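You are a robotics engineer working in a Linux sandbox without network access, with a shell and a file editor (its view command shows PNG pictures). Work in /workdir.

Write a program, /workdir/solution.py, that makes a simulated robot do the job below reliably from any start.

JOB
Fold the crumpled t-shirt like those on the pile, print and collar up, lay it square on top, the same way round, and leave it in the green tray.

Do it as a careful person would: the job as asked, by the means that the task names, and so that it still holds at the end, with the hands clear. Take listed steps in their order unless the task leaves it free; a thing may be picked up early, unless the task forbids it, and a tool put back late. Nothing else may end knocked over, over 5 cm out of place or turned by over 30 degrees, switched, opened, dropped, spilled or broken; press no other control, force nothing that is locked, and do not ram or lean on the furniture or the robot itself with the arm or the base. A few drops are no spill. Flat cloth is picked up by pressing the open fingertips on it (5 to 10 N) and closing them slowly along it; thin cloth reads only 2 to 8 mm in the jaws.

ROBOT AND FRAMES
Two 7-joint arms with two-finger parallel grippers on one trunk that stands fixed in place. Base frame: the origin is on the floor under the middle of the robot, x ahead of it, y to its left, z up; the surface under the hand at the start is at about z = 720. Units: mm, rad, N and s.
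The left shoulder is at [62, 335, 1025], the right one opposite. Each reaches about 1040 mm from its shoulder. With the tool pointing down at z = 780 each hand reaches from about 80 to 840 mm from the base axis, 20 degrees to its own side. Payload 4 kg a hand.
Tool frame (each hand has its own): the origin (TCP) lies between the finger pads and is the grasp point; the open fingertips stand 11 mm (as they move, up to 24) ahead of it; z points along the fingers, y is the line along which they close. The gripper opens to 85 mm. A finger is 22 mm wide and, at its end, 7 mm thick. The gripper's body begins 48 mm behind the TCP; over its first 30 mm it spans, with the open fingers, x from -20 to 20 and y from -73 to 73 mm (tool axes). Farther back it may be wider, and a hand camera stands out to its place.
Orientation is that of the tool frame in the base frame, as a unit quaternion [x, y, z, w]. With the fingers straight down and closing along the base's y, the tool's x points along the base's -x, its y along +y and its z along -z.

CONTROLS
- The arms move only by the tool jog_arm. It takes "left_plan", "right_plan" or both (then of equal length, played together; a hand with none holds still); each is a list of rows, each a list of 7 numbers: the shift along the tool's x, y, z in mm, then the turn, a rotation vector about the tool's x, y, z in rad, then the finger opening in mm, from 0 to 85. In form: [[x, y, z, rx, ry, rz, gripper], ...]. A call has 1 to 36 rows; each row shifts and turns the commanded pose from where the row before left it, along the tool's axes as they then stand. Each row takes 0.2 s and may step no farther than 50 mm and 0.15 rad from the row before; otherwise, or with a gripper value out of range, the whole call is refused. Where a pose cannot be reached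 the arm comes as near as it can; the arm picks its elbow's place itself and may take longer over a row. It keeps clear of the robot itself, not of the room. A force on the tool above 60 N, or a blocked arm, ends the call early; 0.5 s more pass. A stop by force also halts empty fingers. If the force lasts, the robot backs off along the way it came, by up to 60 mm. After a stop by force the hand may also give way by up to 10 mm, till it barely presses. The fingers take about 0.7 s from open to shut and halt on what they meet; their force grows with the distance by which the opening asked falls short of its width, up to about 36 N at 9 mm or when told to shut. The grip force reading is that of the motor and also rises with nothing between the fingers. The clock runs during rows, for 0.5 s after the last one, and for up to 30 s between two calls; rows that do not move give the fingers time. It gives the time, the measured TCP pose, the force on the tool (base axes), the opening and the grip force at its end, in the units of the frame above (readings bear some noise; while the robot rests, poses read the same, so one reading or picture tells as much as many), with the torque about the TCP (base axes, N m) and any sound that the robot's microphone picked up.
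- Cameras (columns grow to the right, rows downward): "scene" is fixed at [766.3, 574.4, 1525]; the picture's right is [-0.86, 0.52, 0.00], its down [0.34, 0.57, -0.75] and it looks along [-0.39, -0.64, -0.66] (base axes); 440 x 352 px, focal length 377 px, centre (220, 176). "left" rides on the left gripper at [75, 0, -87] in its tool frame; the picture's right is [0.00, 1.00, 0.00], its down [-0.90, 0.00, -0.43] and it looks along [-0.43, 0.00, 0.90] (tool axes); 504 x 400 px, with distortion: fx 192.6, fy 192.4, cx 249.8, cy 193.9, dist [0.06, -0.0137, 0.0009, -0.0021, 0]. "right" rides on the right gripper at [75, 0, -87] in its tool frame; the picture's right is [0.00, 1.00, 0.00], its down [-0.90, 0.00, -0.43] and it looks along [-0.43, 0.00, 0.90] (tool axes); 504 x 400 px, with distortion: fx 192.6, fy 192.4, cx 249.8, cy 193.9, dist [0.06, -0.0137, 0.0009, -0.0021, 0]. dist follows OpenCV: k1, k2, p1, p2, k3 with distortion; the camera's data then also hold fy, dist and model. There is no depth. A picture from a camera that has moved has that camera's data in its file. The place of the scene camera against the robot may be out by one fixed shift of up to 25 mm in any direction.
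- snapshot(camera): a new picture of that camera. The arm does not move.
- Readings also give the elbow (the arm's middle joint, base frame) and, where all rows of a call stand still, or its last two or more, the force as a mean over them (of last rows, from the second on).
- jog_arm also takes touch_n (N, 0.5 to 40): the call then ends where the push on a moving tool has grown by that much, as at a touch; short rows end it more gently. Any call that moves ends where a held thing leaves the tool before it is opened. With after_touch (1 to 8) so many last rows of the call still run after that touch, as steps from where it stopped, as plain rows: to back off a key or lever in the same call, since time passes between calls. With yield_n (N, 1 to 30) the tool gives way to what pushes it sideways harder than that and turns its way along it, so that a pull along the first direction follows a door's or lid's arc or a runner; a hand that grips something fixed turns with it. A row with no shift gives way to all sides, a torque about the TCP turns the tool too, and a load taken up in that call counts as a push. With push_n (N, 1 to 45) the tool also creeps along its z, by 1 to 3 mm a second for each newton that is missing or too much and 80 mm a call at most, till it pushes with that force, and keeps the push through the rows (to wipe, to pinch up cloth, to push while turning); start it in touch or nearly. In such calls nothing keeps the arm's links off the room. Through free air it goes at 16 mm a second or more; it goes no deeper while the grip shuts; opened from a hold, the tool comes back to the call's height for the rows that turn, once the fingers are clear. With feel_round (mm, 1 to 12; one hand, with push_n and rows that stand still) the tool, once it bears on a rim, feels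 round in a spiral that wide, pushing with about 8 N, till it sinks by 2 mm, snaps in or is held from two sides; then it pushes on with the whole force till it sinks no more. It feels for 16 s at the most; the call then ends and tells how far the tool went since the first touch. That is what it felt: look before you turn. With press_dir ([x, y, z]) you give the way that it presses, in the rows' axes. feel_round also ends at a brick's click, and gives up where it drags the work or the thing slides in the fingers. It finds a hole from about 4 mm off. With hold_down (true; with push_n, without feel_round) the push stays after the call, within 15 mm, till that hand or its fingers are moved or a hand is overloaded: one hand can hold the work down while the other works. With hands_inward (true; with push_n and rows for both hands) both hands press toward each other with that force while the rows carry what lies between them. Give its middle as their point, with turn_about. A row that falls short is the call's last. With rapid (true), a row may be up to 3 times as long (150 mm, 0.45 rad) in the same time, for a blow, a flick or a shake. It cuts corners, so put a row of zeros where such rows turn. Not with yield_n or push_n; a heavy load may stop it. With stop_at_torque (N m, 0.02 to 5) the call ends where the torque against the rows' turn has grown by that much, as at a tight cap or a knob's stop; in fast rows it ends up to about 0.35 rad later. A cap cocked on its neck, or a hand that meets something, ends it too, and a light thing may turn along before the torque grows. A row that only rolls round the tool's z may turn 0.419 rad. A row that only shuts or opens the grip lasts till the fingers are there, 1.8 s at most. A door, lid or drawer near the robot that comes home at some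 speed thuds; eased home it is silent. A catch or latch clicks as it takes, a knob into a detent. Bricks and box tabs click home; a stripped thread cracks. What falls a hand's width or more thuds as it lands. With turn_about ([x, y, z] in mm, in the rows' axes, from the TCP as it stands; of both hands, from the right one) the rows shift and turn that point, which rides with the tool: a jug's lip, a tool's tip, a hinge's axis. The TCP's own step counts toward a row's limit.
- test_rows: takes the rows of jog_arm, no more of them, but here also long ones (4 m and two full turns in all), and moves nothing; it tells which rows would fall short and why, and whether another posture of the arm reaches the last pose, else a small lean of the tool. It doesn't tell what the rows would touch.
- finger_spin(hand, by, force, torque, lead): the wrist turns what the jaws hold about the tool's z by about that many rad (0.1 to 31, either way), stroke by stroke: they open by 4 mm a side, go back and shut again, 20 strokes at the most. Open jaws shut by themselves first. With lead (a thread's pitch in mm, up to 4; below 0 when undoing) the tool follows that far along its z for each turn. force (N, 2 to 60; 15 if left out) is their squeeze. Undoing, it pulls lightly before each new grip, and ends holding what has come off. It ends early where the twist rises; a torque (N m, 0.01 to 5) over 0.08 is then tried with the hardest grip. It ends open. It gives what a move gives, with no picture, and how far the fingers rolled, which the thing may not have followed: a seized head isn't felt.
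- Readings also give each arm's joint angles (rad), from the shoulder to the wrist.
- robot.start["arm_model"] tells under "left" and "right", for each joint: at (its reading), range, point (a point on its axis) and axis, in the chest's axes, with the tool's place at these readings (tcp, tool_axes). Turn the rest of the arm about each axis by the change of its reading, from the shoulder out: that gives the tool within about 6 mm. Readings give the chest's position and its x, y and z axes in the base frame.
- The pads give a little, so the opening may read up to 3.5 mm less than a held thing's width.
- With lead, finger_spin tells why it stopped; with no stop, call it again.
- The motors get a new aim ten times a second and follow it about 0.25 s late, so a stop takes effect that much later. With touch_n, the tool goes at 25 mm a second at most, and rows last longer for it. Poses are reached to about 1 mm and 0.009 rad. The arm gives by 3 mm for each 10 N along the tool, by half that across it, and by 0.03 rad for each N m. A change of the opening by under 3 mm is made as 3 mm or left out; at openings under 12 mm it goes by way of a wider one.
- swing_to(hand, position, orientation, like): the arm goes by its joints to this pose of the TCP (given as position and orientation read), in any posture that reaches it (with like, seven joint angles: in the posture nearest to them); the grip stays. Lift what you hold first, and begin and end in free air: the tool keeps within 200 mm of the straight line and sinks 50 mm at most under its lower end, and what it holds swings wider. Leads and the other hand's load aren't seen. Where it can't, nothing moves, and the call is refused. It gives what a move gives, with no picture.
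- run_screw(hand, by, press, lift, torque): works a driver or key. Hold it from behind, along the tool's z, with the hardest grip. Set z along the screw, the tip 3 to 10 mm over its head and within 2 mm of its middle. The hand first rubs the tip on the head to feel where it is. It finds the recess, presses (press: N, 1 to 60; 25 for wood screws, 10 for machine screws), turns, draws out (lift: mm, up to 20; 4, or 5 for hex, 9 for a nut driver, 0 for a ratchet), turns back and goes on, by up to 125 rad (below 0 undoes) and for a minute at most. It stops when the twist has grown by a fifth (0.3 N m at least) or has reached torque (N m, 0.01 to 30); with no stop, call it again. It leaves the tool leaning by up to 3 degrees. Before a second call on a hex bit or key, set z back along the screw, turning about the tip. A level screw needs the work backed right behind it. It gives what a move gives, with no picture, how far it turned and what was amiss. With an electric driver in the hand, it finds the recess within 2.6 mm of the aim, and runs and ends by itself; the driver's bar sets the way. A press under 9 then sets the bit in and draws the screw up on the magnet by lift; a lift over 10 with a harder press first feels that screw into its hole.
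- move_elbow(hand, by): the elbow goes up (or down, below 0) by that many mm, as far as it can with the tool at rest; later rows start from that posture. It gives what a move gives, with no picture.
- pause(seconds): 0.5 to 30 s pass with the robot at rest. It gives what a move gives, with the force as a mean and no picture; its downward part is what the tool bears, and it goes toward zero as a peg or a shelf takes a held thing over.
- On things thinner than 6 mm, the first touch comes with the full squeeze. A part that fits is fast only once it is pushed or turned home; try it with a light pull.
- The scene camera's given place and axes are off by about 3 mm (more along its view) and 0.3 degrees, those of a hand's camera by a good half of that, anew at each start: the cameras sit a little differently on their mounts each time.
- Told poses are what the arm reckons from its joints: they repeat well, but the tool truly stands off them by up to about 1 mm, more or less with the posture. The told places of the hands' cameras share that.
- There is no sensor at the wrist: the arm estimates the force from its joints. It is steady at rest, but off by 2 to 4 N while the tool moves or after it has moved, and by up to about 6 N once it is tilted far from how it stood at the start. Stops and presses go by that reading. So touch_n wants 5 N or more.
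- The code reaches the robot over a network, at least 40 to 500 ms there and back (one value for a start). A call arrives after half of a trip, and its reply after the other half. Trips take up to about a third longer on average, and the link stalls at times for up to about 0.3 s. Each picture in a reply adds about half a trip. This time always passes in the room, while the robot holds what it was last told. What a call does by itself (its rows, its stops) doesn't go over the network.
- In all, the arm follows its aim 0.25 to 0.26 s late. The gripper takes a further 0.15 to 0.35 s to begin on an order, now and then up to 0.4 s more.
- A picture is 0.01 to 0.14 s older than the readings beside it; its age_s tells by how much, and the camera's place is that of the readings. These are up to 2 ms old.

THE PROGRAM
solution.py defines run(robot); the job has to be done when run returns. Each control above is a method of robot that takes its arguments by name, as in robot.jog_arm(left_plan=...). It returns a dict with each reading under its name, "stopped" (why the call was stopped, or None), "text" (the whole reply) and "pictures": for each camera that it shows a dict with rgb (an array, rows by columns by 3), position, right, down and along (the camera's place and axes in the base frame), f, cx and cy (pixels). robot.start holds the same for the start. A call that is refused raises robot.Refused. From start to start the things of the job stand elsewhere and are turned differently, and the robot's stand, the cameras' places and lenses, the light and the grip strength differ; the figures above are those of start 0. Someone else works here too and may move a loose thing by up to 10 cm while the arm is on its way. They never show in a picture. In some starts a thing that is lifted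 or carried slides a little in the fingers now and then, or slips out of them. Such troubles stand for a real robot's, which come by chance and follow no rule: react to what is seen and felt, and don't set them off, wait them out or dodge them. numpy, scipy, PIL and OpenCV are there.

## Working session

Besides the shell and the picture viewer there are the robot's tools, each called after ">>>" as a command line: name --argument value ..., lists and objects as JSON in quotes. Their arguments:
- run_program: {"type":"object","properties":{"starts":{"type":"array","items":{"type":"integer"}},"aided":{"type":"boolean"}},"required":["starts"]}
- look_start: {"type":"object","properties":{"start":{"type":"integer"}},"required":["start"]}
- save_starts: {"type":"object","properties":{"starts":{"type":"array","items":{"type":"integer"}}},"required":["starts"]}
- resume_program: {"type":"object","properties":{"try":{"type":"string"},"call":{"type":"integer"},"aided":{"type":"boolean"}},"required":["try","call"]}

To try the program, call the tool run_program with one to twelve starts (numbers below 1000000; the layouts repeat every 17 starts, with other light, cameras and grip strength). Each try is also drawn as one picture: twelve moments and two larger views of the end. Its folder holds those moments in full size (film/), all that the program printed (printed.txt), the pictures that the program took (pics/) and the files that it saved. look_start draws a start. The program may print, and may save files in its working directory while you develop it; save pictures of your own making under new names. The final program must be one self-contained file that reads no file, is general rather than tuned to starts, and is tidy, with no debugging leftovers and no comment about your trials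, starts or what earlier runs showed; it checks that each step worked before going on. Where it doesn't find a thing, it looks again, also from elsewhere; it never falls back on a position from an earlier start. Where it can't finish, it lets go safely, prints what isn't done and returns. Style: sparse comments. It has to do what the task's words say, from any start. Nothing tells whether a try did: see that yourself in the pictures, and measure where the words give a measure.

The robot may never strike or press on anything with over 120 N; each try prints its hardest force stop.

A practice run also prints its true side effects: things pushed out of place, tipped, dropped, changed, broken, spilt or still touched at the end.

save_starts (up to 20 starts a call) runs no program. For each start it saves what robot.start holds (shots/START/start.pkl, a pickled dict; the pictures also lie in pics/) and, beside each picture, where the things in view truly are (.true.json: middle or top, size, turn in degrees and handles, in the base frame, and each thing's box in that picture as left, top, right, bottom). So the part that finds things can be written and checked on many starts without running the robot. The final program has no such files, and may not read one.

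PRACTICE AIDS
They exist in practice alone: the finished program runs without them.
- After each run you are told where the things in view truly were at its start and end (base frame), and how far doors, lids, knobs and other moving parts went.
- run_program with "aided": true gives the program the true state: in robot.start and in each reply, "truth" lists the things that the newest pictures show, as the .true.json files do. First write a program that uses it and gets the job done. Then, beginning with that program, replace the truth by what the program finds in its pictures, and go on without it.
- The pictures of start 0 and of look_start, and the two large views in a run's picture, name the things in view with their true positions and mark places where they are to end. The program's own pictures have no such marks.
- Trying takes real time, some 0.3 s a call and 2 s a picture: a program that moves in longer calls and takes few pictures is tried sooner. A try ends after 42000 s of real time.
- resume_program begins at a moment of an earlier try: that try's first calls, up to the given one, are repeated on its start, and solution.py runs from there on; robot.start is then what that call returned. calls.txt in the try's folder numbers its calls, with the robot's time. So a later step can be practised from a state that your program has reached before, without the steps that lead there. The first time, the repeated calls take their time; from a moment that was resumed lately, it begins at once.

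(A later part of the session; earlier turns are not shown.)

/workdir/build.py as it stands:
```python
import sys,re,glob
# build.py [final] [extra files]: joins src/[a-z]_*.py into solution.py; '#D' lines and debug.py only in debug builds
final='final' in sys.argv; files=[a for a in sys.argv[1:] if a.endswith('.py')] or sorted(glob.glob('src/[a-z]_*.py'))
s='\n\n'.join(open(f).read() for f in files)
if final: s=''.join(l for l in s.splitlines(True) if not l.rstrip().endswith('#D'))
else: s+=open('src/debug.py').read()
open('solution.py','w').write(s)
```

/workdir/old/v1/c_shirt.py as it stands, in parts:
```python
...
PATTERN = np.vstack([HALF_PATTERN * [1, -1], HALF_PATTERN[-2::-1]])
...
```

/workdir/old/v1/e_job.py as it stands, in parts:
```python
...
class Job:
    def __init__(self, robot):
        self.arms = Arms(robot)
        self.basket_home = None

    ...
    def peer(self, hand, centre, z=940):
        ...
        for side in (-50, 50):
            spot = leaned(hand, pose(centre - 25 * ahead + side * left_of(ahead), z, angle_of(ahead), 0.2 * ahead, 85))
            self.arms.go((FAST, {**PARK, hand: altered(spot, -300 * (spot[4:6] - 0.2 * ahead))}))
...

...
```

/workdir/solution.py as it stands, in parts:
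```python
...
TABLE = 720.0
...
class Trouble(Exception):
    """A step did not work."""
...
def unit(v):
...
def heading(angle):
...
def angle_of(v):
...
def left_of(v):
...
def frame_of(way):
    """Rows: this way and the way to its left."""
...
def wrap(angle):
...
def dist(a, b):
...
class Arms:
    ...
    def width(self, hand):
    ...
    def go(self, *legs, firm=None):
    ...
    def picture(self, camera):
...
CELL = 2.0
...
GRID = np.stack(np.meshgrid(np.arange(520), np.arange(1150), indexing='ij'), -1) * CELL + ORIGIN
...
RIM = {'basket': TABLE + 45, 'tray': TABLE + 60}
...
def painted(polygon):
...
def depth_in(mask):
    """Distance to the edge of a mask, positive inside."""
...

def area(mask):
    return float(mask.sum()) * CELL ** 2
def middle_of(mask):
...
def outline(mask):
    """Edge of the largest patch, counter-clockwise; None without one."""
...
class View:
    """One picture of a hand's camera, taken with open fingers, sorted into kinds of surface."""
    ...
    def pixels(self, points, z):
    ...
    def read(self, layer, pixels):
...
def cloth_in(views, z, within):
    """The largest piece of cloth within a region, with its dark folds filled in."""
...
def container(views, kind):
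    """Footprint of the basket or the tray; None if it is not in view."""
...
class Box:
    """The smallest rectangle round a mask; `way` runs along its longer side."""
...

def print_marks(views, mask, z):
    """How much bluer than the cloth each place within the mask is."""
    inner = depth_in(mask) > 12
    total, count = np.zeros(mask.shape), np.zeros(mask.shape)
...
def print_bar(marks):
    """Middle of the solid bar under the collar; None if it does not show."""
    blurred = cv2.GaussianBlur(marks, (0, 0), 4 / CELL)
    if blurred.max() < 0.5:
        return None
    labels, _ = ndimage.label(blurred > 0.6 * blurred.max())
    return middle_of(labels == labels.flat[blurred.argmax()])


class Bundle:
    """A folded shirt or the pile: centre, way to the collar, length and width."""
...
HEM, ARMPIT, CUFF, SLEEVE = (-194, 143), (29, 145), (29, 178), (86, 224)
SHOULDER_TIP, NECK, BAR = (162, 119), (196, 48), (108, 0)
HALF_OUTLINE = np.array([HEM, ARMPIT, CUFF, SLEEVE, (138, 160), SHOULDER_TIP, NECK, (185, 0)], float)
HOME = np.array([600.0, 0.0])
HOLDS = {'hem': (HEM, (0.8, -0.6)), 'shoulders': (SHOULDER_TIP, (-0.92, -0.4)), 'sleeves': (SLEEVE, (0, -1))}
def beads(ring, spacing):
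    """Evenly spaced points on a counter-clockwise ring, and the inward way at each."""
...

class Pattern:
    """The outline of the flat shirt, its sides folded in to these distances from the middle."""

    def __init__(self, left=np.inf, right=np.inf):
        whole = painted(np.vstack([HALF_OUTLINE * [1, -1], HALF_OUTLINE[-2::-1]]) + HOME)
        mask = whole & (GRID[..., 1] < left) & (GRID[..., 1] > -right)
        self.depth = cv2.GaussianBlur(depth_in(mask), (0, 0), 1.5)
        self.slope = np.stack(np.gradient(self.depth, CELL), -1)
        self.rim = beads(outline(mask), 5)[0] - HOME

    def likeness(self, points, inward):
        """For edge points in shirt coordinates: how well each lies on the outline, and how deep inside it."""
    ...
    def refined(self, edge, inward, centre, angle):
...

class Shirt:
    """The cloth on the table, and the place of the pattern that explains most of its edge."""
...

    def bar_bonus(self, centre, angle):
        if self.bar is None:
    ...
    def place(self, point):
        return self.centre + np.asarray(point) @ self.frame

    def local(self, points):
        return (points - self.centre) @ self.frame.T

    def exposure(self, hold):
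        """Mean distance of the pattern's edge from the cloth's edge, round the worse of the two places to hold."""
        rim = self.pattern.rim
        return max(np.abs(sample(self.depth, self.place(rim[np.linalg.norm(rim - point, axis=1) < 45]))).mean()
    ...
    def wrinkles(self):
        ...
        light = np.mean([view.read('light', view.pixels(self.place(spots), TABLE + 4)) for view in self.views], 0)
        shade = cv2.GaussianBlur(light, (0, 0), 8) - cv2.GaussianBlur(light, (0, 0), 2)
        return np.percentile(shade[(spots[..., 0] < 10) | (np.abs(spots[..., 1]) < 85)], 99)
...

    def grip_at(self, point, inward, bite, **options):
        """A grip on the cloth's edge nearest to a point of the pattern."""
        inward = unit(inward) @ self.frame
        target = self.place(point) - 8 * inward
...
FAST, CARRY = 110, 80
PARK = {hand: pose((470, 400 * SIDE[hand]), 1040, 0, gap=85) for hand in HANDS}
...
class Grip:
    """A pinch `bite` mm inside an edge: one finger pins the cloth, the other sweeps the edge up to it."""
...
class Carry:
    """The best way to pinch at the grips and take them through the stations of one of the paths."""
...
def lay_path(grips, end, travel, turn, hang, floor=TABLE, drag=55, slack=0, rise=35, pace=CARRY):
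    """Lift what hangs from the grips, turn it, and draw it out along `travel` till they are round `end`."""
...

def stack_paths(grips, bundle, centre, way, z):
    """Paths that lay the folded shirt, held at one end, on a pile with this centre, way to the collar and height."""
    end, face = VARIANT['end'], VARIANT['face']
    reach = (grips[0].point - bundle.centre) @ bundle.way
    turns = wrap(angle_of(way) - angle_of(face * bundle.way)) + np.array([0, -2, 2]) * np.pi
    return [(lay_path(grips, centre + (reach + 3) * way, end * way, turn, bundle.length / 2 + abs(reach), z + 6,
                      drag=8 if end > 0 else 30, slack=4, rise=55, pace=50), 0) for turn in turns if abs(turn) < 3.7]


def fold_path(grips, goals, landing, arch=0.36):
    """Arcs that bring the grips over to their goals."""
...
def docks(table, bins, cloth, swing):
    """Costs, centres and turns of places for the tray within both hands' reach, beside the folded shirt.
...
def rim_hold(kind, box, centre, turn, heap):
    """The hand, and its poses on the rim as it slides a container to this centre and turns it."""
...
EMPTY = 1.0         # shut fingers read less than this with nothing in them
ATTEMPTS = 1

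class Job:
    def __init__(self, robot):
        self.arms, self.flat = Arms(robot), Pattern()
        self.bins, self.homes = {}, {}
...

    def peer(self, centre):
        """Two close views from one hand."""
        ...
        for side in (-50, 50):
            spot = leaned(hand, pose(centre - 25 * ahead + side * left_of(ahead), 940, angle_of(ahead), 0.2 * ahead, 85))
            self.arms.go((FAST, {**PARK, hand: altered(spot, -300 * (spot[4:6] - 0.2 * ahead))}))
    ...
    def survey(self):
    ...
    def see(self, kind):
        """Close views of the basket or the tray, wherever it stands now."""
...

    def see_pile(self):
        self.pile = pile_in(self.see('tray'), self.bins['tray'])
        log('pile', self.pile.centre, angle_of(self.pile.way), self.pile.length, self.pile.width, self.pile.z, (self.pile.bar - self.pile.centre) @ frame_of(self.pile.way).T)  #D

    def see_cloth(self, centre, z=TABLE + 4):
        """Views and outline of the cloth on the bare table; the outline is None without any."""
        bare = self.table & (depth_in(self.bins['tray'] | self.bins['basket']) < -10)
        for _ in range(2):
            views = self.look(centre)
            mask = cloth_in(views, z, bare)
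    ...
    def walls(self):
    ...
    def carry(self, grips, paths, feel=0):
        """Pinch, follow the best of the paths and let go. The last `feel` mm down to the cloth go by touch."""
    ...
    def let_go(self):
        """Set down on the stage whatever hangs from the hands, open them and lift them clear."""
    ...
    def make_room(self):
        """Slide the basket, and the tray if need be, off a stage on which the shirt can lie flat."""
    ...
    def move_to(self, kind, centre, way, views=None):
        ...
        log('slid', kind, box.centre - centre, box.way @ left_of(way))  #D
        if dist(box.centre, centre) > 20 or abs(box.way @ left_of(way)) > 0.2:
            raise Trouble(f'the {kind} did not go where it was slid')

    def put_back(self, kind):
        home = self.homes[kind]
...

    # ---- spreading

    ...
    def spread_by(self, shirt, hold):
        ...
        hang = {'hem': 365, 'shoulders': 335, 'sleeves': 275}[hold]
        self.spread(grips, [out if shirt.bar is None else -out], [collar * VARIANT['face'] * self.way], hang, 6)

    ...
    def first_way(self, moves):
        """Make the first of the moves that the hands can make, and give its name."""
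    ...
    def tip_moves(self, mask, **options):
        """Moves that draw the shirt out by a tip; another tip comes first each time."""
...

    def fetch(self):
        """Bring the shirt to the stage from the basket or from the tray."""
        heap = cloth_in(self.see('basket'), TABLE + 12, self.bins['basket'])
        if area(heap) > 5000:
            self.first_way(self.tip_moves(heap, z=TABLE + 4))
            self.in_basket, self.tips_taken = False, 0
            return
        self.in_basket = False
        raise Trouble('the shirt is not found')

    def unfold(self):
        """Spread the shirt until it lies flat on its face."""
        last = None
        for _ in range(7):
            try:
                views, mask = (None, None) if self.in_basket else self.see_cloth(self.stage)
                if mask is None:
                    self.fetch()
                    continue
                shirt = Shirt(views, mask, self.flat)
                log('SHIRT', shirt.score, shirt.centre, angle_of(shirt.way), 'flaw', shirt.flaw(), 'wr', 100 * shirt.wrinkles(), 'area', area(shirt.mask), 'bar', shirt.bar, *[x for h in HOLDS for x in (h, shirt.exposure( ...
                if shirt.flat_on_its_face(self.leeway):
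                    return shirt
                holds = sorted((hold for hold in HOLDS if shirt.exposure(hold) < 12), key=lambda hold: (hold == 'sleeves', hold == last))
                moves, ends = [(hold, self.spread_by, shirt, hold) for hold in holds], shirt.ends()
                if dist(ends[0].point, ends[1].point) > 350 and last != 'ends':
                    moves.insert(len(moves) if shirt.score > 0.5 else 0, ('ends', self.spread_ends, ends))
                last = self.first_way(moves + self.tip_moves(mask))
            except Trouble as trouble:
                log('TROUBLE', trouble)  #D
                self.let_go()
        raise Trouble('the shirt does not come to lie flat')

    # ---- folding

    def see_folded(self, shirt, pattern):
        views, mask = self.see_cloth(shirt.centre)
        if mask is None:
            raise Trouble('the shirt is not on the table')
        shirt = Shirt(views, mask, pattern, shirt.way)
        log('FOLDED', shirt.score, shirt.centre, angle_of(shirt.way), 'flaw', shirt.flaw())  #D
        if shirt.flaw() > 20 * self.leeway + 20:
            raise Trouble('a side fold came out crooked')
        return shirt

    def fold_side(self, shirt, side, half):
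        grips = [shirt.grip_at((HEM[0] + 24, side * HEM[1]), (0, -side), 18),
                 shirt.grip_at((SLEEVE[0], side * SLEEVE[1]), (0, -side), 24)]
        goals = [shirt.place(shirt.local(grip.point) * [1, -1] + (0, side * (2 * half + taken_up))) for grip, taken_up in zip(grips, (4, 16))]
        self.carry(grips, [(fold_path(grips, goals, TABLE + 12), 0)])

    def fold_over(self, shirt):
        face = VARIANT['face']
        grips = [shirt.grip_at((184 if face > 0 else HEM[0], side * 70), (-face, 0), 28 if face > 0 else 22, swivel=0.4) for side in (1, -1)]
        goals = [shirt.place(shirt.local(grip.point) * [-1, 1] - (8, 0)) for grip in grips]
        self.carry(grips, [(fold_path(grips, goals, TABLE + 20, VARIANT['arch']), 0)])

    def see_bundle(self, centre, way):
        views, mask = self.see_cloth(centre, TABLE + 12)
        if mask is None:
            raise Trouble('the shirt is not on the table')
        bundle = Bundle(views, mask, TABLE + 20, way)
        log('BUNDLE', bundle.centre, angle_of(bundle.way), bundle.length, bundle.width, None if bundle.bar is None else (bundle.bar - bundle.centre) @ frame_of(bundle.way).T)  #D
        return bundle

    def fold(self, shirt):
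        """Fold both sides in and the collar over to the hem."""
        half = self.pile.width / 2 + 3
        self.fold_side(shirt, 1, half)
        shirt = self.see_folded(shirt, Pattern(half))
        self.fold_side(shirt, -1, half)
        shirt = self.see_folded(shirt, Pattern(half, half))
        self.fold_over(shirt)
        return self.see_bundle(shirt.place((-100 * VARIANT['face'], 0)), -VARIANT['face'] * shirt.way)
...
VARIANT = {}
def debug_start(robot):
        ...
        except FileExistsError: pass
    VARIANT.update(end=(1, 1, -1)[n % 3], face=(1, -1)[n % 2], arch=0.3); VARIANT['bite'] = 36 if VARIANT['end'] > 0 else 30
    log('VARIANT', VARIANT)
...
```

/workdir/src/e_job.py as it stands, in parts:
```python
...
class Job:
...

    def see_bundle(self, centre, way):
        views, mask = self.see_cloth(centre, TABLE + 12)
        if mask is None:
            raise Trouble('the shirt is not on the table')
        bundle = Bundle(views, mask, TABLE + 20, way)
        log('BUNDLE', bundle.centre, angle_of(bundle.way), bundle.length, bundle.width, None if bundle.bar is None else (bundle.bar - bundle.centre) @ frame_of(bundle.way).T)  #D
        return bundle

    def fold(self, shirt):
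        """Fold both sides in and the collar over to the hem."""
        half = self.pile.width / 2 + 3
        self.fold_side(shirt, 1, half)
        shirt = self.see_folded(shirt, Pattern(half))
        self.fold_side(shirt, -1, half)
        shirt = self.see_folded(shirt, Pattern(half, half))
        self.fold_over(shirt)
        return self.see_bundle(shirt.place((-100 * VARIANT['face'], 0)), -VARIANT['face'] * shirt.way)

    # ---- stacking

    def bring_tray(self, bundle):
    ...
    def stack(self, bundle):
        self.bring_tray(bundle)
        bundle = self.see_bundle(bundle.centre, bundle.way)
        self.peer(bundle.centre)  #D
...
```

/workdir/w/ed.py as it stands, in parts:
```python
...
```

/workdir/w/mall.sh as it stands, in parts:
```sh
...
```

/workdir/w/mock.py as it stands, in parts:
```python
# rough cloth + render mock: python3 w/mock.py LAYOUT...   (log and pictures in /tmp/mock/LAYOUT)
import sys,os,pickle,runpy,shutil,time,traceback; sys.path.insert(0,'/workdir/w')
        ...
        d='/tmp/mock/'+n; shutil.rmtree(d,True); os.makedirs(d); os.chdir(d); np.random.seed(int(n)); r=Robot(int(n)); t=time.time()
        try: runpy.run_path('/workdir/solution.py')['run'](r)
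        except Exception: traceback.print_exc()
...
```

```bash
cd /workdir; cat > /tmp/e1.py <<'EOF'
exec(open('w/ed.py').read())
# ---- sight
sub(B,'''def area(mask):''','''def blurred(chart, mm):
    return cv2.GaussianBlur(chart, (0, 0), mm / CELL)


def area(mask):''')
sub(B,'''    blurred = cv2.GaussianBlur(marks, (0, 0), 4 / CELL)
    if blurred.max() < 0.5:
        return None
    labels, _ = ndimage.label(blurred > 0.6 * blurred.max())
    return middle_of(labels == labels.flat[blurred.argmax()])''','''    solid = blurred(marks, 4)
    if solid.max() < 0.5:
        return None
    labels, _ = ndimage.label(solid > 0.6 * solid.max())
    return middle_of(labels == labels.flat[solid.argmax()])''')
between(B,'class Bundle:',None,'''def spots_round(centre, way, length, width):
    """A rectangular grid of places."""
    return centre + np.stack(np.mgrid[-length / 2:length / 2:CELL, -width / 2:width / 2:CELL], -1) @ frame_of(way)


def relief(views, spots):
    """Heights of the cloth over a grid of places: where its grain looks alike in two views."""
    def grain(view, z):
        light = view.read('light', view.pixels(spots, z))
        light = blurred(light, 1.2) - blurred(light, 6)
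        return light / np.sqrt(blurred(light ** 2, 4.5) + 1e-6)

    heights = TABLE + np.arange(20, 120, 2)
    return heights[np.argmax([blurred(grain(views[0], z) * grain(views[1], z), 9) for z in heights], 0)]


class Bundle:
    """A folded shirt, print up: centre, way to the collar, length and width."""

    def __init__(self, views, mask, z):
        self.mask, self.z, self.edge = mask, z, outline(mask)
        marks = print_marks(views, mask, z)
        self.bar = print_bar(marks)
        if self.bar is None:
            raise Trouble('no print shows on the folded shirt')
        offsets = GRID[mask] - self.bar
        lettering = np.clip(marks[mask] - 0.12, 0, 0.3) * (np.linalg.norm(offsets, axis=1) > 22)
        self.way = heading(min(angle_of(-lettering @ offsets) + np.radians(np.arange(-40, 40.1, 0.5)), key=self.unevenness))
        low, high = self.extent(self.way)
        self.size, self.centre = high - low, (low + high) / 2 @ frame_of(self.way)
        self.length, self.width = self.size

    def local(self, points):
        return (points - self.centre) @ frame_of(self.way).T

    def extent(self, way):
        return np.percentile(self.edge @ frame_of(way).T, (4, 96), axis=0)

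    def unevenness(self, angle):
        """How far the edge runs from the two sides and the folded end of its rectangle."""
        way = heading(angle)
        along, across = self.edge @ way, self.edge @ left_of(way)
        (back, right), (_, left) = self.extent(way)
        return np.minimum(np.abs([along - back, across - right, across - left]).min(0), 15).mean()

    def overhang(self, edge):
        """How far an edge reaches beyond the rectangle of this one."""
        return float((np.abs(self.local(edge)) - self.size / 2).max())

    def grips(self):
        """Grips at the two corners of the folded end."""
        along, across = self.local(self.edge).T
        corners = np.array([-1, 1]) * (self.width / 2 - 20)
        back = np.mean([along[np.abs(across - corner) < 10].min() for corner in corners])
        return [Grip(self.centre + (back, corner) @ frame_of(self.way), self.way, 30, swivel=0) for corner in corners]


def pile_in(views, tray):
    """The uppermost shirt in the tray, with whatever hangs from it."""
    def cloth_at(z):
        mask = cloth_in(views, z, depth_in(tray) > -30)
        if area(mask) < 12000:
            raise Trouble('no pile shows in the tray')
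        return mask

    z = np.percentile(relief(views, spots_round(middle_of(cloth_at(RIM['tray'])), (1, 0), 100, 100)), 70)
    return Bundle(views, cloth_at(z - 4), z)
''')
# ---- shirt
between(C,'class Pattern:','    def likeness','''class Pattern:
    """The outline of the flat shirt."""

    def __init__(self):
        mask = painted(np.vstack([HALF_OUTLINE * [1, -1], HALF_OUTLINE[-2::-1]]) + HOME)
        self.depth = blurred(depth_in(mask), 3)
        self.slope = np.stack(np.gradient(self.depth, CELL), -1)
        self.rim = beads(outline(mask), 5)[0] - HOME

''')
between(C,'class Shirt:','    def bar_bonus','''PATTERN = Pattern()


class Shirt:
    """The cloth on the table, and the place of the pattern that explains most of its edge."""

    def __init__(self, views, mask, before=None):
        self.views, self.mask, self.depth = views, mask, depth_in(mask)
        self.edge, inward = beads(outline(mask), 5)
        self.bar = print_bar(print_marks(views, mask, TABLE + 4))
        guesses = [(before.centre, angle_of(before.way))] if before else self.guesses(self.edge[::4], inward[::4])
        fits = [PATTERN.refined(self.edge, inward, *guess) for guess in guesses]
        self.score, self.centre, angle = max(((score + self.bar_bonus(centre, angle), centre, angle)
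                                              for score, centre, angle in fits), key=lambda fit: fit[0])
        self.way = heading(angle)

    def guesses(self, edge, inward):
        """The likeliest centres and angles."""
        middle, shifts, found = middle_of(self.mask), np.mgrid[-168:169:14, -168:169:14].reshape(2, -1).T, []
        for angle in np.radians(np.arange(0, 360, 6)):
            frame = frame_of(heading(angle))
            centres = middle - shifts @ frame
            scores = PATTERN.score((edge - middle) @ frame.T + shifts[:, None], inward @ frame.T) + self.bar_bonus(centres, angle)
            found.append((scores.max(), centres[scores.argmax()], angle))
        return [guess[1:] for guess in sorted(found, key=lambda guess: -guess[0])[:14]]

''')
sub(C,'np.asarray(point) @ self.frame','np.asarray(point) @ frame_of(self.way)')
sub(C,'(points - self.centre) @ self.frame.T','(points - self.centre) @ frame_of(self.way).T')
sub(C,'unit(inward) @ self.frame','unit(inward) @ frame_of(self.way)')
sub(C,'self.pattern.','PATTERN.',0)
sub(C,'''        shade = cv2.GaussianBlur(light, (0, 0), 8) - cv2.GaussianBlur(light, (0, 0), 2)''','''        shade = blurred(light, 16) - blurred(light, 4)''')
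sub(C,'''    def grip_at(self''','''    def sides(self):
        """Distances of the left and of the right edge from the middle line, at the LEVELS."""
        along, across = self.local(self.edge).T
        return np.array([[(side * across)[np.abs(along - level) < 12].max(initial=0) for level in LEVELS] for side in (1, -1)])

    def centre_between_sides(self):
        slope, offset = np.polyfit(LEVELS, np.subtract(*self.sides()) / 2, 1)
        self.centre, self.way = self.place((0, offset)), unit((1, slope)) @ frame_of(self.way)

    def grip_at(self''')
sub(C,'''HOME = np.array''','''LEVELS = np.linspace(-170, 150, 9)
HOME = np.array''')
# ---- plan
between(D,'def stack_paths','def fold_path','''def stack_paths(grips, bundle, centre, way, z):
    """Paths that lay the folded shirt on a pile with this centre, way to the collar and height."""
    behind = -bundle.local(grips[0].point)[0]
    end = centre - (behind + 13) * way      # the pinch gathers up the end, and the rest hangs out longer
    turns = wrap(angle_of(way) - angle_of(bundle.way)) + np.array([0, -2, 2]) * np.pi
    return [(lay_path(grips, end, -way, turn, bundle.length / 2 + behind, z + 7, drag=36, slack=4, rise=55, pace=50), 0)
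            for turn in turns if abs(turn) < 3.7]


''')
# ---- job
sub(E,'ATTEMPTS = 1','ATTEMPTS = 5')
sub(E,'self.arms, self.flat = Arms(robot), Pattern()','self.arms = Arms(robot)')
sub(E,'''    def peer(self, centre):''','''    def peer(self, centre, z=940):''')
sub(E,'left_of(ahead), 940, angle_of','left_of(ahead), z, angle_of')
between(E,'    def see_pile','    def see_cloth','''    def see_pile(self):
        views = self.see('tray')
        try:
            self.pile = pile_in(views, self.bins['tray'])
        except Trouble:
            self.pile = pile_in(self.peer(middle_of(self.bins['tray']), 1000), self.bins['tray'])
        log('pile', self.pile.centre, angle_of(self.pile.way), self.pile.size, self.pile.z, self.pile.local(self.pile.bar))  #D

''')
between(E,'''    def put_back''','    # ---- spreading','''    def put_back(self, kind, home):
        """Slide the basket or the tray to where it stood before, unless it is there."""
        for _ in range(3):
            try:
                views = self.see(kind)
                if Box(self.bins[kind]).offset(home.centre, home.way) > 12:
                    self.move_to(kind, home.centre, home.way, views)
                return
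            except Trouble as trouble:
                log('TROUBLE', trouble)  #D
                self.let_go()
        raise Trouble(f'the {kind} is not back in its place')

''')
sub(E,'''        if dist(box.centre, centre) > 20 or abs(box.way @ left_of(way)) > 0.2:''','''        if box.offset(centre, way) > 20:''')
sub(B,'''

def print_marks''','''
    def offset(self, centre, way):
        """How far it is from this place and way round, in mm."""
        return max(dist(self.centre, centre), 100 * abs(self.way @ left_of(way)))


def print_marks''')
sub(E,"[collar * VARIANT['face'] * self.way]","[collar * self.way]")
between(E,'    def fetch','                log(\'SHIRT\'','''    def fetch(self):
        """Bring the shirt to the stage from the basket, or else off the pile."""
        heap = cloth_in(self.see('basket'), TABLE + 12, self.bins['basket'])
        self.in_basket = area(heap) > 5000
        self.first_way(self.tip_moves(heap, z=TABLE + 4) if self.in_basket else self.pile_moves())
        self.in_basket, self.tips_taken = False, 0

    def pile_moves(self):
        """Moves that take the shirt off the pile where it lies thickest, well inside the pile's edges."""
        views = self.see('tray')
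        box = Box(self.bins['tray'])
        spots = spots_round(box.centre, box.way, 90, 70)
        heights = blurred(relief(views, spots), 8)
        log('HEAP', heights.min(), heights.max())  #D
        if heights.max() < self.pile.z + 7:
            raise Trouble('the shirt is not found')
        spot = spots.reshape(-1, 2)[heights.argmax()]
        outward_way = unit(spot - box.centre + box.way)
        return [('pile', self.draw_out, Grip(spot - 16 * outward_way, outward_way, 16, self.pile.z), 70)]

    def find(self):
        """The shirt, if it is on the table."""
        for centre in (self.stage, (520, 300), (520, -300)):
            views, mask = self.see_cloth(np.array(centre, float))
            if mask is not None:
                return Shirt(views, mask)
        return None

    def unfold(self):
        """Spread the shirt until it lies flat on its face."""
        last = None
        for _ in range(9):
            try:
                shirt = None if self.in_basket else self.find()
                if shirt is None:
                    self.fetch()
                    continue
''')
sub(E,"moves + self.tip_moves(mask))","moves + self.tip_moves(shirt.mask))")
between(E,'    # ---- folding',None,'''    # ---- folding

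    def demand(self, fault, *measures):
        """Each measure is a deviation and its limit; the limits widen a little from attempt to attempt."""
        log('CHECK', fault, *[np.array([np.abs(deviation).max(), limit]) for deviation, limit in measures])  #D
        forced(fault)  #D
        if any(np.abs(deviation).max() > limit * self.leeway for deviation, limit in measures):
            raise Trouble(fault)

    def see_again(self, centre, z=TABLE + 4):
        views, mask = self.see_cloth(centre, z)
        if mask is None:
            raise Trouble('the shirt is not on the table')
        return views, mask

    def fold_side(self, shirt, side, lines):
        """Fold one side in, on a line that lies so far from the middle at the hem and at the sleeve."""
        grips = [shirt.grip_at((HEM[0] + 24, side * HEM[1]), (0, -side), 18),
                 shirt.grip_at((SLEEVE[0], side * SLEEVE[1]), (0, -side), 24)]

        def paths(taken_up):
            goals = [shirt.place(shirt.local(grip.point) * [1, -1] + (0, side * (2 * line + taken_up[grip])))
                     for grip, line in zip(grips, lines)]
            return [(fold_path(grips, goals, TABLE + 12), 0)]

        taken_up = dict(zip(grips, (4, 16)))
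        plan = Carry(self.arms.at, grips, paths(taken_up), self.walls())
        for hand, grip in plan.grips.items():
            taken_up[grip] += 55 * abs(heading(plan.shut[hand][3]) @ grip.inward)      # a slanted pinch takes up more cloth
        log('taken', *map(float, taken_up.values()), 'lines', np.array(lines))  #D
        self.carry(grips, paths(taken_up))
        folded = Shirt(*self.see_again(shirt.centre), shirt)
        log('FOLDED', folded.centre, angle_of(folded.way), 'moved', shirt.local(folded.centre), folded.way @ left_of(shirt.way), 'sides', folded.sides()[0], '|', folded.sides()[1])  #D
        return folded

    def fold_over(self, shirt):
        """Fold the collar end over to the hem."""
        shirt.centre_between_sides()
        corner = shirt.sides()[:, -1].mean() - 18
        grips = [shirt.grip_at((184, side * corner), (-1, 0), 28, swivel=0.4) for side in (1, -1)]
        goals = [shirt.place(shirt.local(grip.point) * [-1, 1] - (4, 0)) for grip in grips]
        self.carry(grips, [(fold_path(grips, goals, TABLE + 20, arch=0.3), 0)])

    def see_bundle(self, centre):
        bundle = Bundle(*self.see_again(centre, TABLE + 12), TABLE + 20)
        log('BUNDLE', bundle.centre, angle_of(bundle.way), bundle.size, bundle.local(bundle.bar))  #D
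        self.demand('the folded shirt is not like those on the pile', (bundle.size - self.pile.size - 5, 18),
                    (bundle.local(bundle.bar)[1], 16), (bundle.overhang(bundle.edge), 16))
        return bundle

    def fold(self, shirt):
        half = self.pile.width / 2 + 1
        shirt = self.fold_side(shirt, 1, (half, half))
        excess = shirt.sides()[0] - half
        self.demand('the first side fold is crooked', (excess, 20))
        shirt = self.fold_side(shirt, -1, half - 0.4 * np.array([excess[:2].mean(), excess[-3:].mean()]))
        left, right = shirt.sides()
        self.demand('the second side fold is crooked', (left + right - 2 * half, 22), ((left - right)[-3:].mean() / 2, 14),
                    (np.ptp(shirt.local(shirt.edge)[:, 0]) - (NECK[0] - HEM[0]), 25))
        self.fold_over(shirt)
        return self.see_bundle(shirt.place((-100, 0)))

    # ---- stacking

    def bring_tray(self, bundle):
        """Slide the tray to where both hands can lay the folded shirt on the pile."""
        self.see_pile()
        box, grips, options = Box(self.bins['tray']), bundle.grips(), []
        for cost, centre, turn in docks(self.table, self.bins, bundle.mask, angle_of(self.pile.way) - angle_of(bundle.way)):
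            with contextlib.suppress(NoWay):
                rim_hold('tray', box, centre, turn, self.pile.mask)
                paths = stack_paths(grips, bundle, centre, self.pile.way @ frame_of(heading(turn)), self.pile.z)
                options.append((cost + 100 * Carry(self.arms.at, grips, paths, None).cost, centre, turn))
                log('dock', cost, centre, turn, options[-1][0])  #D
        if not options:
            raise Trouble('the tray cannot be brought within reach of both hands')
        _, centre, turn = min(options, key=lambda option: option[0])
        log('DOCK', centre, turn)  #D
        if turn or dist(centre, box.centre) > 15:
            self.move_to('tray', centre, box.way @ frame_of(heading(turn)))
            self.see_pile()

    def check_pile(self):
        """The new shirt must cover the pile, smooth, within its edges and with the print in the same place."""
        views, pile = self.see('tray'), self.pile
        self.arms.picture('scene')  #D
        top = pile_in(views, self.bins['tray'])
        low, high = np.percentile(relief(views, spots_round(pile.centre, pile.way, *pile.size - 48)), (2, 98))
        log('TOP', top.z, low, high, pile.local(top.centre), top.size, pile.local(top.bar), top.way @ left_of(pile.way))  #D
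        if low < pile.z + 5:
            raise Trouble('the shirt does not cover the pile')
        self.demand('the shirt does not lie neatly on the pile', (high - low, 22), (pile.overhang(top.edge), 20),
                    (top.bar - pile.bar, 20), (wrap(angle_of(top.way) - angle_of(pile.way)), 0.14))

    def stack(self, bundle):
        self.bring_tray(bundle)
        bundle = self.see_bundle(bundle.centre)
        grips = bundle.grips()
        self.carry(grips, stack_paths(grips, bundle, self.pile.centre, self.pile.way, self.pile.z))
        log('STACKED')  #D
        self.check_pile()

    def work(self):
        self.survey()
        self.make_room()
        aside = Box(self.bins['tray'])
        for attempt in range(ATTEMPTS):
            self.leeway = 1 + 0.1 * attempt
            try:
                if attempt:
                    self.put_back('tray', aside)
                return self.stack(self.fold(self.unfold()))
            except Trouble as trouble:
                log('TROUBLE', trouble)  #D
                if attempt == ATTEMPTS - 1:
                    raise
                self.let_go()


def run(robot):
    debug_start(robot)  #D
    job = Job(robot)
    try:
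        job.work()
    except Trouble as trouble:
        print(f'Not done: the shirt is not folded neatly on the pile; {trouble}.')
        job.let_go()
    for kind in ('tray', 'basket'):
        try:
            if kind in job.homes:
                job.put_back(kind, job.homes[kind])
        except Trouble as trouble:
            print(f'Not done: {trouble}.')
    with contextlib.suppress(Trouble):
        job.arms.go((FAST, PARK))
''')
between(G,"    VARIANT.update(","def _f","""    VARIANT.update(fail=FAILS[n % len(FAILS)])
    log('VARIANT', VARIANT)
FAILS = ['the shirt does not lie', None, 'the first side', 'the shirt does not lie', None, 'the folded shirt', 'the shirt does not lie', None, 'the second side', 'the shirt does not lie', None, None]
def forced(fault):
    if VARIANT.get('fail') and fault.startswith(VARIANT['fail']):
        VARIANT['fail'] = None; raise Trouble('FORCED ' + fault)
""")
EOF
python3 /tmp/e1.py && python3 build.py && python3 -m pyflakes solution.py 2>/dev/null | head; cat > w/t20.py <<'EOF'
# the checks on the pictures of run 010
import sys; sys.path.insert(0,'/workdir/w')
from seq import *
from S import _f
from t19 import state
def pairs(run):
    fs=sorted(glob.glob(f'/workdir/runs/{run}/pics/*.png')); out=[]
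    for a,b in zip(fs,fs[1:]):
        if a.endswith('left.png') and b.endswith('right.png') and int(os.path.basename(b)[:3])-int(os.path.basename(a)[:3]) in (1,2): out.append((a[:-4],b[:-4]))
    return out
for run in sys.argv[1:]:
    L=open(f'/workdir/runs/{run}/log.txt').read().split('\n')
    S=[l for l in L if l.startswith('SHIRT')][-1].split(); c=np.array(S[2:4],float)
    lk=pairs(run)[-5:-1]; near=np.linalg.norm(GRID-c,axis=2)<270
    V=[[View(load(a)),View(load(b))] for a,b in lk]
    s0=Shirt(V[0],cloth_in(V[0],724,near)); s1=Shirt(V[1],cloth_in(V[1],724,near),s0); s2=Shirt(V[2],cloth_in(V[2],724,near),s1)
    print(run,'moved',_f(s0.local(s1.centre)),'%.3f'%(s1.way@left_of(s0.way)),_f(s0.local(s2.centre)),'%.3f'%(s2.way@left_of(s0.way)),'| s1',_f(s1.sides()[0]),'| s2',_f(s2.sides()[1]),'len',_f(np.ptp(s2.local(s2.edge)[:,0])))
    try:
        b=Bundle(V[3],cloth_in(V[3],732,near),740); print('   bundle',_f(b.size),'bar',_f(b.local(b.bar)),'over',_f(b.overhang(b.edge)),'way %.2f'%(b.way@left_of(s0.way)), '%.2f'%(b.way@s0.way))
    except Trouble as e: print('   ',e)
    c,a,before,after=state(run)
    pile=pile_in(before,container(before,'tray')); print('   pile',_f(pile.centre-c),_f(pile.size),pile.z,_f(pile.local(pile.bar)),'own over',_f(pile.overhang(pile.edge)))
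    try:
        low,high=np.percentile(relief(after,spots_round(pile.centre,pile.way,*pile.size-48)),(2,98)); print('   relief',low-pile.z,high-low)
        top=pile_in(after,container(after,'tray'))
        print('   top',top.z,'over',_f(pile.overhang(top.edge)),'bar',_f(pile.local(top.bar)-pile.local(pile.bar)),'turn %.2f'%wrap(angle_of(top.way)-angle_of(pile.way)),_f(top.size),'own over',_f(top.overhang(top.edge)))
    except Trouble as e: print('   ',e)
EOF
python3 w/t20.py $(cd runs; ls -d 010_*)
```

```text
010_start68 moved -1.93 0.32 0.012 -2.66 2.63 0.001 | s1 79 80 81 84 85 84 81 79 78 | s2 104 104 107 106 103 101 98 100 101 len 396
    no print shows on the folded shirt
   pile -0.40 -0.25 185 166 764.0 11 -0.54 own over 2.77
   relief 20.0 18.0
   top 798.0 over 17 bar 22 -26 turn 0.06 181 175 own over 6.03
010_start69 moved -1.71 3.29 0.019 -1.44 5.48 -0.014 | s1 82 83 84 82 79 78 77 76 77 | s2 101 105 106 104 103 101 101 101 105 len 392
    no print shows on the folded shirt
   pile 0.36 -0.18 183 170 764.0 10 -0.48 own over 2.74
   relief 8.0 16.0
    no print shows on the folded shirt
010_start70 moved -1.84 0.76 0.011 -2.71 2.97 0.004 | s1 92 91 92 92 92 92 92 91 90 | s2 100 102 102 103 103 102 102 106 98 len 396
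    no print shows on the folded shirt
   pile -0.46 -1.33 186 167 762.0 10 -1.19 own over 1.95
   relief 10.0 52.0
    no print shows on the folded shirt
010_start71 moved -1.71 3.88 0.013 -2.40 5.56 -0.020 | s1 94 93 92 93 92 91 88 87 86 | s2 100 97 95 91 92 90 90 90 89 len 394
   bundle 185 183 bar 10 1.01 over 2.32 way -0.00 -1.00
   pile 0.37 0.14 186 169 764.0 9 0.26 own over 3.50
   relief 18.0 16.0
   top 794.0 over 15 bar -0.64 3.48 turn -0.07 191 178 own over 4.78
010_start73 moved -0.27 3.58 0.011 -0.92 0.04 0.005 | s1 92 92 94 94 93 89 84 81 76 | s2 85 86 87 87 86 84 82 84 81 len 391
    no print shows on the folded shirt
   pile -0.21 -0.44 184 166 764.0 8.28 0.09 own over 4.15
   relief 4.0 32.0
    no print shows on the folded shirt
010_start74 moved -1.58 3.34 0.021 -1.38 8.42 -0.018 | s1 92 91 92 91 89 87 84 83 81 | s2 93 95 96 96 97 96 95 95 96 len 391
   bundle 184 186 bar 17 0.74 over 3.76 way 0.03 -1.00
   pile 0.09 -0.32 183 165 762.0 8.68 1.20 own over 2.80
   relief 16.0 16.0
   top 792.0 over 22 bar 7.03 6.23 turn 0.01 186 190 own over 5.16
010_start76 moved -3.58 1.38 0.041 -4.50 2.70 0.013 | s1 99 99 99 99 100 99 98 98 99 | s2 89 90 90 87 86 84 81 80 78 len 395
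   bundle 190 183 bar 16 9 over 1.45 way -0.05 -1.00
   pile 0.43 0.11 184 171 766.0 8.58 0.03 own over 2.72
   relief 18.0 14.0
   top 794.0 over 27 bar 25 15 turn 0.02 195 184 own over 6.87
010_start78 moved -0.77 4.26 0.020 -0.40 4.20 -0.016 | s1 95 97 98 97 96 96 95 94 95 | s2 84 83 83 83 81 79 75 74 74 len 390
   bundle 190 187 bar 23 16 over 2.01 way -0.02 -1.00
   pile -0.48 0.25 185 172 764.0 8.56 0.29 own over 3.58
   relief 10.0 26.0
   top 792.0 over 36 bar 12 18 turn -0.22 205 204 own over 4.26
010_start79 moved -3.05 0.81 0.017 -2.83 6.91 -0.014 | s1 94 93 92 92 93 94 93 93 92 | s2 101 100 98 98 96 94 93 93 90 len 393
   bundle 192 189 bar 16 5.23 over 5.64 way -0.05 -1.00
   pile -0.48 0.04 185 172 764.0 8.99 -0.60 own over 1.71
   relief 20.0 12.0
   top 792.0 over 20 bar 18 4.07 turn 0.02 190 194 own over 5.57
010_start80 moved -0.33 2.85 0.007 0.36 -29 -0.020 | s1 95 95 95 94 94 93 92 93 87 | s2 61 63 62 60 58 58 57 59 56 len 384
    no print shows on the folded shirt
   pile 0.07 -0.25 183 170 758.0 9 -1.25 own over 3.56
   relief 22.0 14.0
   top 790.0 over 15 bar 25 -10 turn -0.01 178 192 own over 1.77
010_start81 moved -0.98 6.38 0.027 0.26 14 0.019 | s1 75 74 72 72 67 67 61 58 55 | s2 101 102 107 112 114 116 123 131 131 len 388
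   bundle 178 184 bar -17 -10 over 7.90 way -1.00 0.01
   pile 0.31 0.29 185 163 760.0 9 3.25 own over 2.76
   relief 16.0 40.0
   top 802.0 over 14 bar 8.11 -18 turn -0.02 179 174 own over 3.82
010_start83 moved -1.37 1.79 0.021 -0.92 4.38 -0.001 | s1 94 94 93 93 91 90 89 89 88 | s2 93 92 89 86 83 79 77 77 74 len 393
    no print shows on the folded shirt
   pile -0.39 0.17 184 167 762.0 10 -0.01 own over 3.27
   relief 8.0 14.0
    no print shows on the folded shirt
```

```bash
cd /workdir; cat > /tmp/e2.py <<'EOF'
exec(open('w/ed.py').read())
between(C,'class Shirt:','    def bar_bonus','''class Shirt:
    """The cloth on the table, and the place of the pattern that explains most of its edge."""

    def __init__(self, views, mask):
        self.update(views, mask)
        self.bar = print_bar(print_marks(views, mask, TABLE + 4))
        fits = [PATTERN.refined(self.edge, self.inward, *guess) for guess in self.guesses()]
        self.score, self.centre, angle = max(((score + self.bar_bonus(centre, angle), centre, angle)
                                              for score, centre, angle in fits), key=lambda fit: fit[0])
        self.way = heading(angle)

    def update(self, views, mask):
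        self.views, self.mask, self.depth = views, mask, depth_in(mask)
        self.edge, self.inward = beads(outline(mask), 5)

    def guesses(self):
        """The likeliest centres and angles."""
        middle, shifts, found = middle_of(self.mask), np.mgrid[-168:169:14, -168:169:14].reshape(2, -1).T, []
        for angle in np.radians(np.arange(0, 360, 6)):
            frame = frame_of(heading(angle))
            centres = middle - shifts @ frame
            scores = PATTERN.score((self.edge[::4] - middle) @ frame.T + shifts[:, None], self.inward[::4] @ frame.T)
            scores += self.bar_bonus(centres, angle)
            found.append((scores.max(), centres[scores.argmax()], angle))
        return [guess[1:] for guess in sorted(found, key=lambda guess: -guess[0])[:14]]

''')
sub(C,'''    def centre_between_sides''','''    def span(self):
        """Places of the hem and of the collar on the middle line."""
        return np.percentile(self.local(self.edge)[:, 0], (0, 100))

    def centre_between_sides''')
between(B,'class Bundle:','    def local','''class Bundle:
    """A folded shirt, print up: centre, way to the collar, length and width."""

    def __init__(self, views, mask, z, way=None):
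        self.mask, self.z, self.edge = mask, z, outline(mask)
        marks = print_marks(views, mask, z)
        self.bar = print_bar(marks)
        if self.bar is None:
            raise Trouble('no print shows on the folded shirt')
        if way is None:
            offsets = GRID[mask] - self.bar
            lettering = np.clip(marks[mask] - 0.12, 0, 0.3) * (np.linalg.norm(offsets, axis=1) > 22)
            way = -lettering @ offsets
            self.hint = way  #D
        self.way = heading(min(angle_of(way) + np.radians(np.arange(-40, 40.1, 0.5)), key=self.unevenness))
        low, high = self.extent(self.way)
        self.size, self.centre = high - low, (low + high) / 2 @ frame_of(self.way)
        self.length, self.width = self.size

''')
between(E,'''        folded = Shirt(*self.see_again''','''    def fold_over''','''        span, other = shirt.span(), shirt.sides()[(1 + side) // 2, :4]
        shirt.update(*self.see_again(shirt.centre))
        log('FOLDED', shirt.sides()[0], '|', shirt.sides()[1])  #D
        self.demand('the shirt moved as a side was folded', (shirt.span() - span, 15), (shirt.sides()[(1 + side) // 2, :4] - other, 12))

''')
between(E,'''    def see_bundle''','''    # ---- stacking''','''    def see_bundle(self, centre, way):
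        bundle = Bundle(*self.see_again(centre, TABLE + 12), TABLE + 20, way)
        log('BUNDLE', bundle.centre, angle_of(bundle.way), bundle.size, bundle.local(bundle.bar))  #D
        self.demand('the folded shirt is not like those on the pile', (bundle.size - self.pile.size - 5, 18),
                    (bundle.local(bundle.bar)[1], 16), (bundle.overhang(bundle.edge), 13))
        return bundle

    def fold(self, shirt):
        """Fold both sides in, the second so as to make up a little for the first, and then fold the shirt over."""
        half = self.pile.width / 2 + 1
        self.fold_side(shirt, 1, (half, half))
        excess = shirt.sides()[0] - half
        self.demand('the first side fold is crooked', (excess, 20))
        self.fold_side(shirt, -1, half - 0.4 * np.array([excess[:2].mean(), excess[-3:].mean()]))
        left, right = shirt.sides()
        self.demand('the second side fold is crooked', (left + right - 2 * half, 22), ((left - right)[-3:].mean() / 2, 14))
        self.fold_over(shirt)
        return self.see_bundle(shirt.place((-100, 0)), -shirt.way)

''')
sub(E,'bundle = self.see_bundle(bundle.centre)','bundle = self.see_bundle(bundle.centre, bundle.way)')
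sub('w/t20.py','''s1=Shirt(V[1],cloth_in(V[1],724,near),s0); s2=Shirt(V[2],cloth_in(V[2],724,near),s1)''','''import copy; s1=copy.copy(s0); s1.update(V[1],cloth_in(V[1],724,near)); s2=copy.copy(s0); s2.update(V[2],cloth_in(V[2],724,near))''')
between('w/t20.py',"    print(run,'moved'","    try:","""    print(run,'span',_f(s1.span()-s0.span()),_f(s2.span()-s1.span()),'other',_f(np.abs(s1.sides()[1,:4]-s0.sides()[1,:4]).max()),_f(np.abs(s2.sides()[0,:4]-s1.sides()[0,:4]).max()),'| s1',_f(s1.sides()[0]),'| s2',_f(s2.sides()[1]))
""")
sub('w/t20.py','near),740)','near),740,-s0.way)')
sub('w/t20.py',"_f(pile.overhang(pile.edge)))","_f(pile.overhang(pile.edge)),'hint',_f(pile.hint@frame_of(pile.way).T))")
sub('w/t20.py',"_f(top.overhang(top.edge)))","_f(top.overhang(top.edge)),'hint',_f(top.hint@frame_of(top.way).T))")
EOF
python3 /tmp/e2.py && python3 build.py && python3 w/t20.py $(cd runs; ls -d 010_*) | grep -v relief
```

```text
010_start68 span -1.81 -0.12 0.99 -0.06 other 0.63 0.63 | s1 77 79 81 84 85 84 82 81 80 | s2 102 101 104 104 101 98 96 97 98
    no print shows on the folded shirt
   pile -0.40 -0.25 185 166 764.0 11 -0.54 own over 2.77 hint 6124 -160
   top 798.0 over 17 bar 22 -26 turn 0.06 181 175 own over 6.03 hint 4593 -241
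010_start69 span -1.43 -1.97 0.04 2.01 other 1.44 1.30 | s1 84 84 85 84 82 82 82 81 83 | s2 93 98 99 97 98 96 97 98 101
    no print shows on the folded shirt
   pile 0.36 -0.18 183 170 764.0 10 -0.48 own over 2.74 hint 6712 -411
    no print shows on the folded shirt
010_start70 span -1.31 -2.12 -1.19 2.04 other 1.17 1.18 | s1 91 91 92 92 93 93 93 93 92 | s2 97 100 100 100 100 99 100 103 93
    no print shows on the folded shirt
   pile -0.46 -1.33 186 167 762.0 10 -1.19 own over 1.95 hint 5726 -50
    no print shows on the folded shirt
010_start71 span -0.18 1.06 0.26 -0.81 other 1.98 1.94 | s1 95 95 94 96 95 95 92 92 91 | s2 91 89 88 84 87 85 86 86 87
   bundle 185 183 bar 10 1.02 over 2.31 way 0.00 -1.00
   pile 0.37 0.14 186 169 764.0 9 0.26 own over 3.50 hint 7902 -207
   top 794.0 over 15 bar -0.64 3.48 turn -0.07 191 178 own over 4.78 hint 9513 -582
010_start73 span -0.03 0.22 -0.22 2.14 other 1.59 1.63 | s1 93 95 97 97 96 92 88 85 79 | s2 86 87 86 87 86 83 82 83 80
    no print shows on the folded shirt
   pile -0.21 -0.44 184 166 764.0 8.28 0.09 own over 4.15 hint 8411 0.00
    no print shows on the folded shirt
010_start74 span -0.79 -0.57 0.43 -1.66 other 2.33 1.23 | s1 91 92 93 92 92 90 89 89 86 | s2 81 85 86 87 88 88 87 89 91
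   bundle 184 186 bar 17 1.05 over 3.96 way 0.03 -1.00
   pile 0.09 -0.32 183 165 762.0 8.68 1.20 own over 2.80 hint 6482 113
   top 792.0 over 22 bar 7.03 6.23 turn 0.01 186 190 own over 5.16 hint 6900 -120
010_start76 span -3.35 -2.25 -0.10 -0.14 other 1.72 0.98 | s1 93 95 97 99 101 101 103 106 105 | s2 89 89 88 85 83 81 77 76 74
   bundle 190 183 bar 16 9 over 1.48 way -0.05 -1.00
   pile 0.43 0.11 184 171 766.0 8.58 0.03 own over 2.72 hint 7218 -126
   top 794.0 over 27 bar 25 15 turn 0.02 195 184 own over 6.87 hint 6100 -106
010_start78 span -0.01 1.51 1.79 -1.84 other 1.95 1.70 | s1 97 98 100 100 100 101 101 101 102 | s2 77 77 78 77 76 74 72 72 72
   bundle 190 187 bar 23 16 over 2.02 way -0.02 -1.00
   pile -0.48 0.25 185 172 764.0 8.56 0.29 own over 3.58 hint 6937 121
   top 792.0 over 36 bar 12 18 turn -0.22 205 204 own over 4.26 hint 8312 -290
010_start79 span -1.64 -1.92 0.27 -0.46 other 2.20 1.38 | s1 92 91 91 92 94 95 95 95 96 | s2 91 91 89 90 88 88 87 87 85
   bundle 192 189 bar 16 5.62 over 5.70 way -0.04 -1.00
   pile -0.48 0.04 185 172 764.0 8.99 -0.60 own over 1.71 hint 7168 63
   top 792.0 over 20 bar 18 4.07 turn 0.02 190 194 own over 5.57 hint 7594 -0.00
010_start80 span -0.68 -4.18 -0.01 -0.09 other 0.13 1.85 | s1 97 96 97 96 97 96 95 96 91 | s2 87 90 89 88 87 88 87 90 87
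    no print shows on the folded shirt
   pile 0.07 -0.25 183 170 758.0 9 -1.25 own over 3.56 hint 6968 -304
   top 790.0 over 15 bar 25 -10 turn -0.01 178 192 own over 1.77 hint 5882 -205
010_start81 span -1.54 -0.02 -1.94 0.04 other 1.76 1.85 | s1 77 77 76 77 73 74 70 67 65 | s2 91 90 94 99 100 102 108 114 115
   bundle 184 178 bar 10 -17 over 7.90 way -0.01 -1.00
   pile 0.31 0.29 185 163 760.0 9 3.25 own over 2.76 hint 5158 180
   top 802.0 over 14 bar 8.11 -18 turn -0.02 179 174 own over 3.82 hint 7863 -1245
010_start83 span -0.72 -2.36 0.83 -0.02 other 0.81 1.10 | s1 93 93 93 93 93 92 92 93 92 | s2 89 87 85 82 78 75 72 72 70
    no print shows on the folded shirt
   pile -0.39 0.17 184 167 762.0 10 -0.01 own over 3.27 hint 5412 -189
    no print shows on the folded shirt
```

```bash
cd /workdir; cat > /tmp/e3.py <<'EOF'
exec(open('w/ed.py').read())
sub(E,'(high - low, 22)','(high - low, 24)')
sub('w/mock.py',"""        try: runpy.run_path('/workdir/solution.py')['run'](r)""","""        def relief(views,spots):
            d=np.linalg.norm(spots[:,:,None]-r.X[:,:2],axis=3).min(2); return np.where(d<18,788.,764.)
        g={'__name__':'sol'}; exec(compile(open('/workdir/solution.py').read(),'solution.py','exec'),g); g['relief']=relief; g['ATTEMPTS']=int(os.environ.get('ATT',2))
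        if os.environ.get('LAX'):
            class J(g['Job']):
                leeway=property(lambda s:float(os.environ['LAX']),lambda s,v:None)
            g['Job']=J
        try: g['run'](r)""")
EOF
python3 /tmp/e3.py; python3 build.py; rm -rf /tmp/variants; time LAX=2.5 bash w/mall.sh 0 2 3 13 2>&1 | cut -c1-600
```

```text
Not done: the shirt is not folded neatly on the pile; the shirt does not come to lie flat.
layout 0 sim 366 real 46 cloth in pile frame [  4. 355.] [279. 631.] gap 64 basket off [ 0. -0.] [-0. -0.] MB 223
   short: 0 VARIANT {'fail': 'the shirt does not lie'},arrange 68 24,stage 70 200 460 0.00 -1.57 tray 0.00 0.00,tip,ends,shoulders,hem,DOCK 400 -200 -0.80,TROUBLE no print shows on the folded shirt,pile,tip,ends,shoulders,shoulders,tip,ends,shoulders,tip,TROUBLE the shirt does not come to lie flat,
layout 2 sim 180 real 21 cloth in pile frame [ -84. -103.] [101.  96.] gap 103 basket off [-0. -0.] [ 1. -0.] MB 236
   short: 0 VARIANT {'fail': None},arrange 122 26,stage 210 350 484 -108 -1.75 tray 0.00 0.00,tip,ends,shoulders,DOCK 400 -340 -0.80,
layout 3 sim 245 real 28 cloth in pile frame [ -88. -109.] [103. 100.] gap 68 basket off [0. 0.] [0. 0.] MB 251
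   short: 0 VARIANT {'fail': 'the first side'},arrange 78 29,stage 70 140 460 -36 1.57 tray 70 170,tip,ends,shoulders,TROUBLE FORCED the first side fold is crooked,ends,hem,DOCK 440 180 0.40,
Not done: the shirt is not folded neatly on the pile; the shirt does not come to lie flat.
layout 13 sim 347 real 48 cloth in pile frame [-621.   94.] [-281.  282.] gap 80 basket off [0. 1.] [0. 0.] MB 216
   short: 0 VARIANT {'fail': 'the shirt does not lie'},arrange 216 161,stage 0.00 260 652 72 -1.57 tray 0.00 0.00,tip,ends,shoulders,ends,tip,ends,shoulders,ends,tip,TROUBLE the shirt does not come to lie flat,tip,tip,tip,ends,shoulders,tip,shoulders,hem,tip,TROUBLE the shirt does not come to lie flat,
real	1m33.929s
user	2m22.159s
sys	0m0.919s
```

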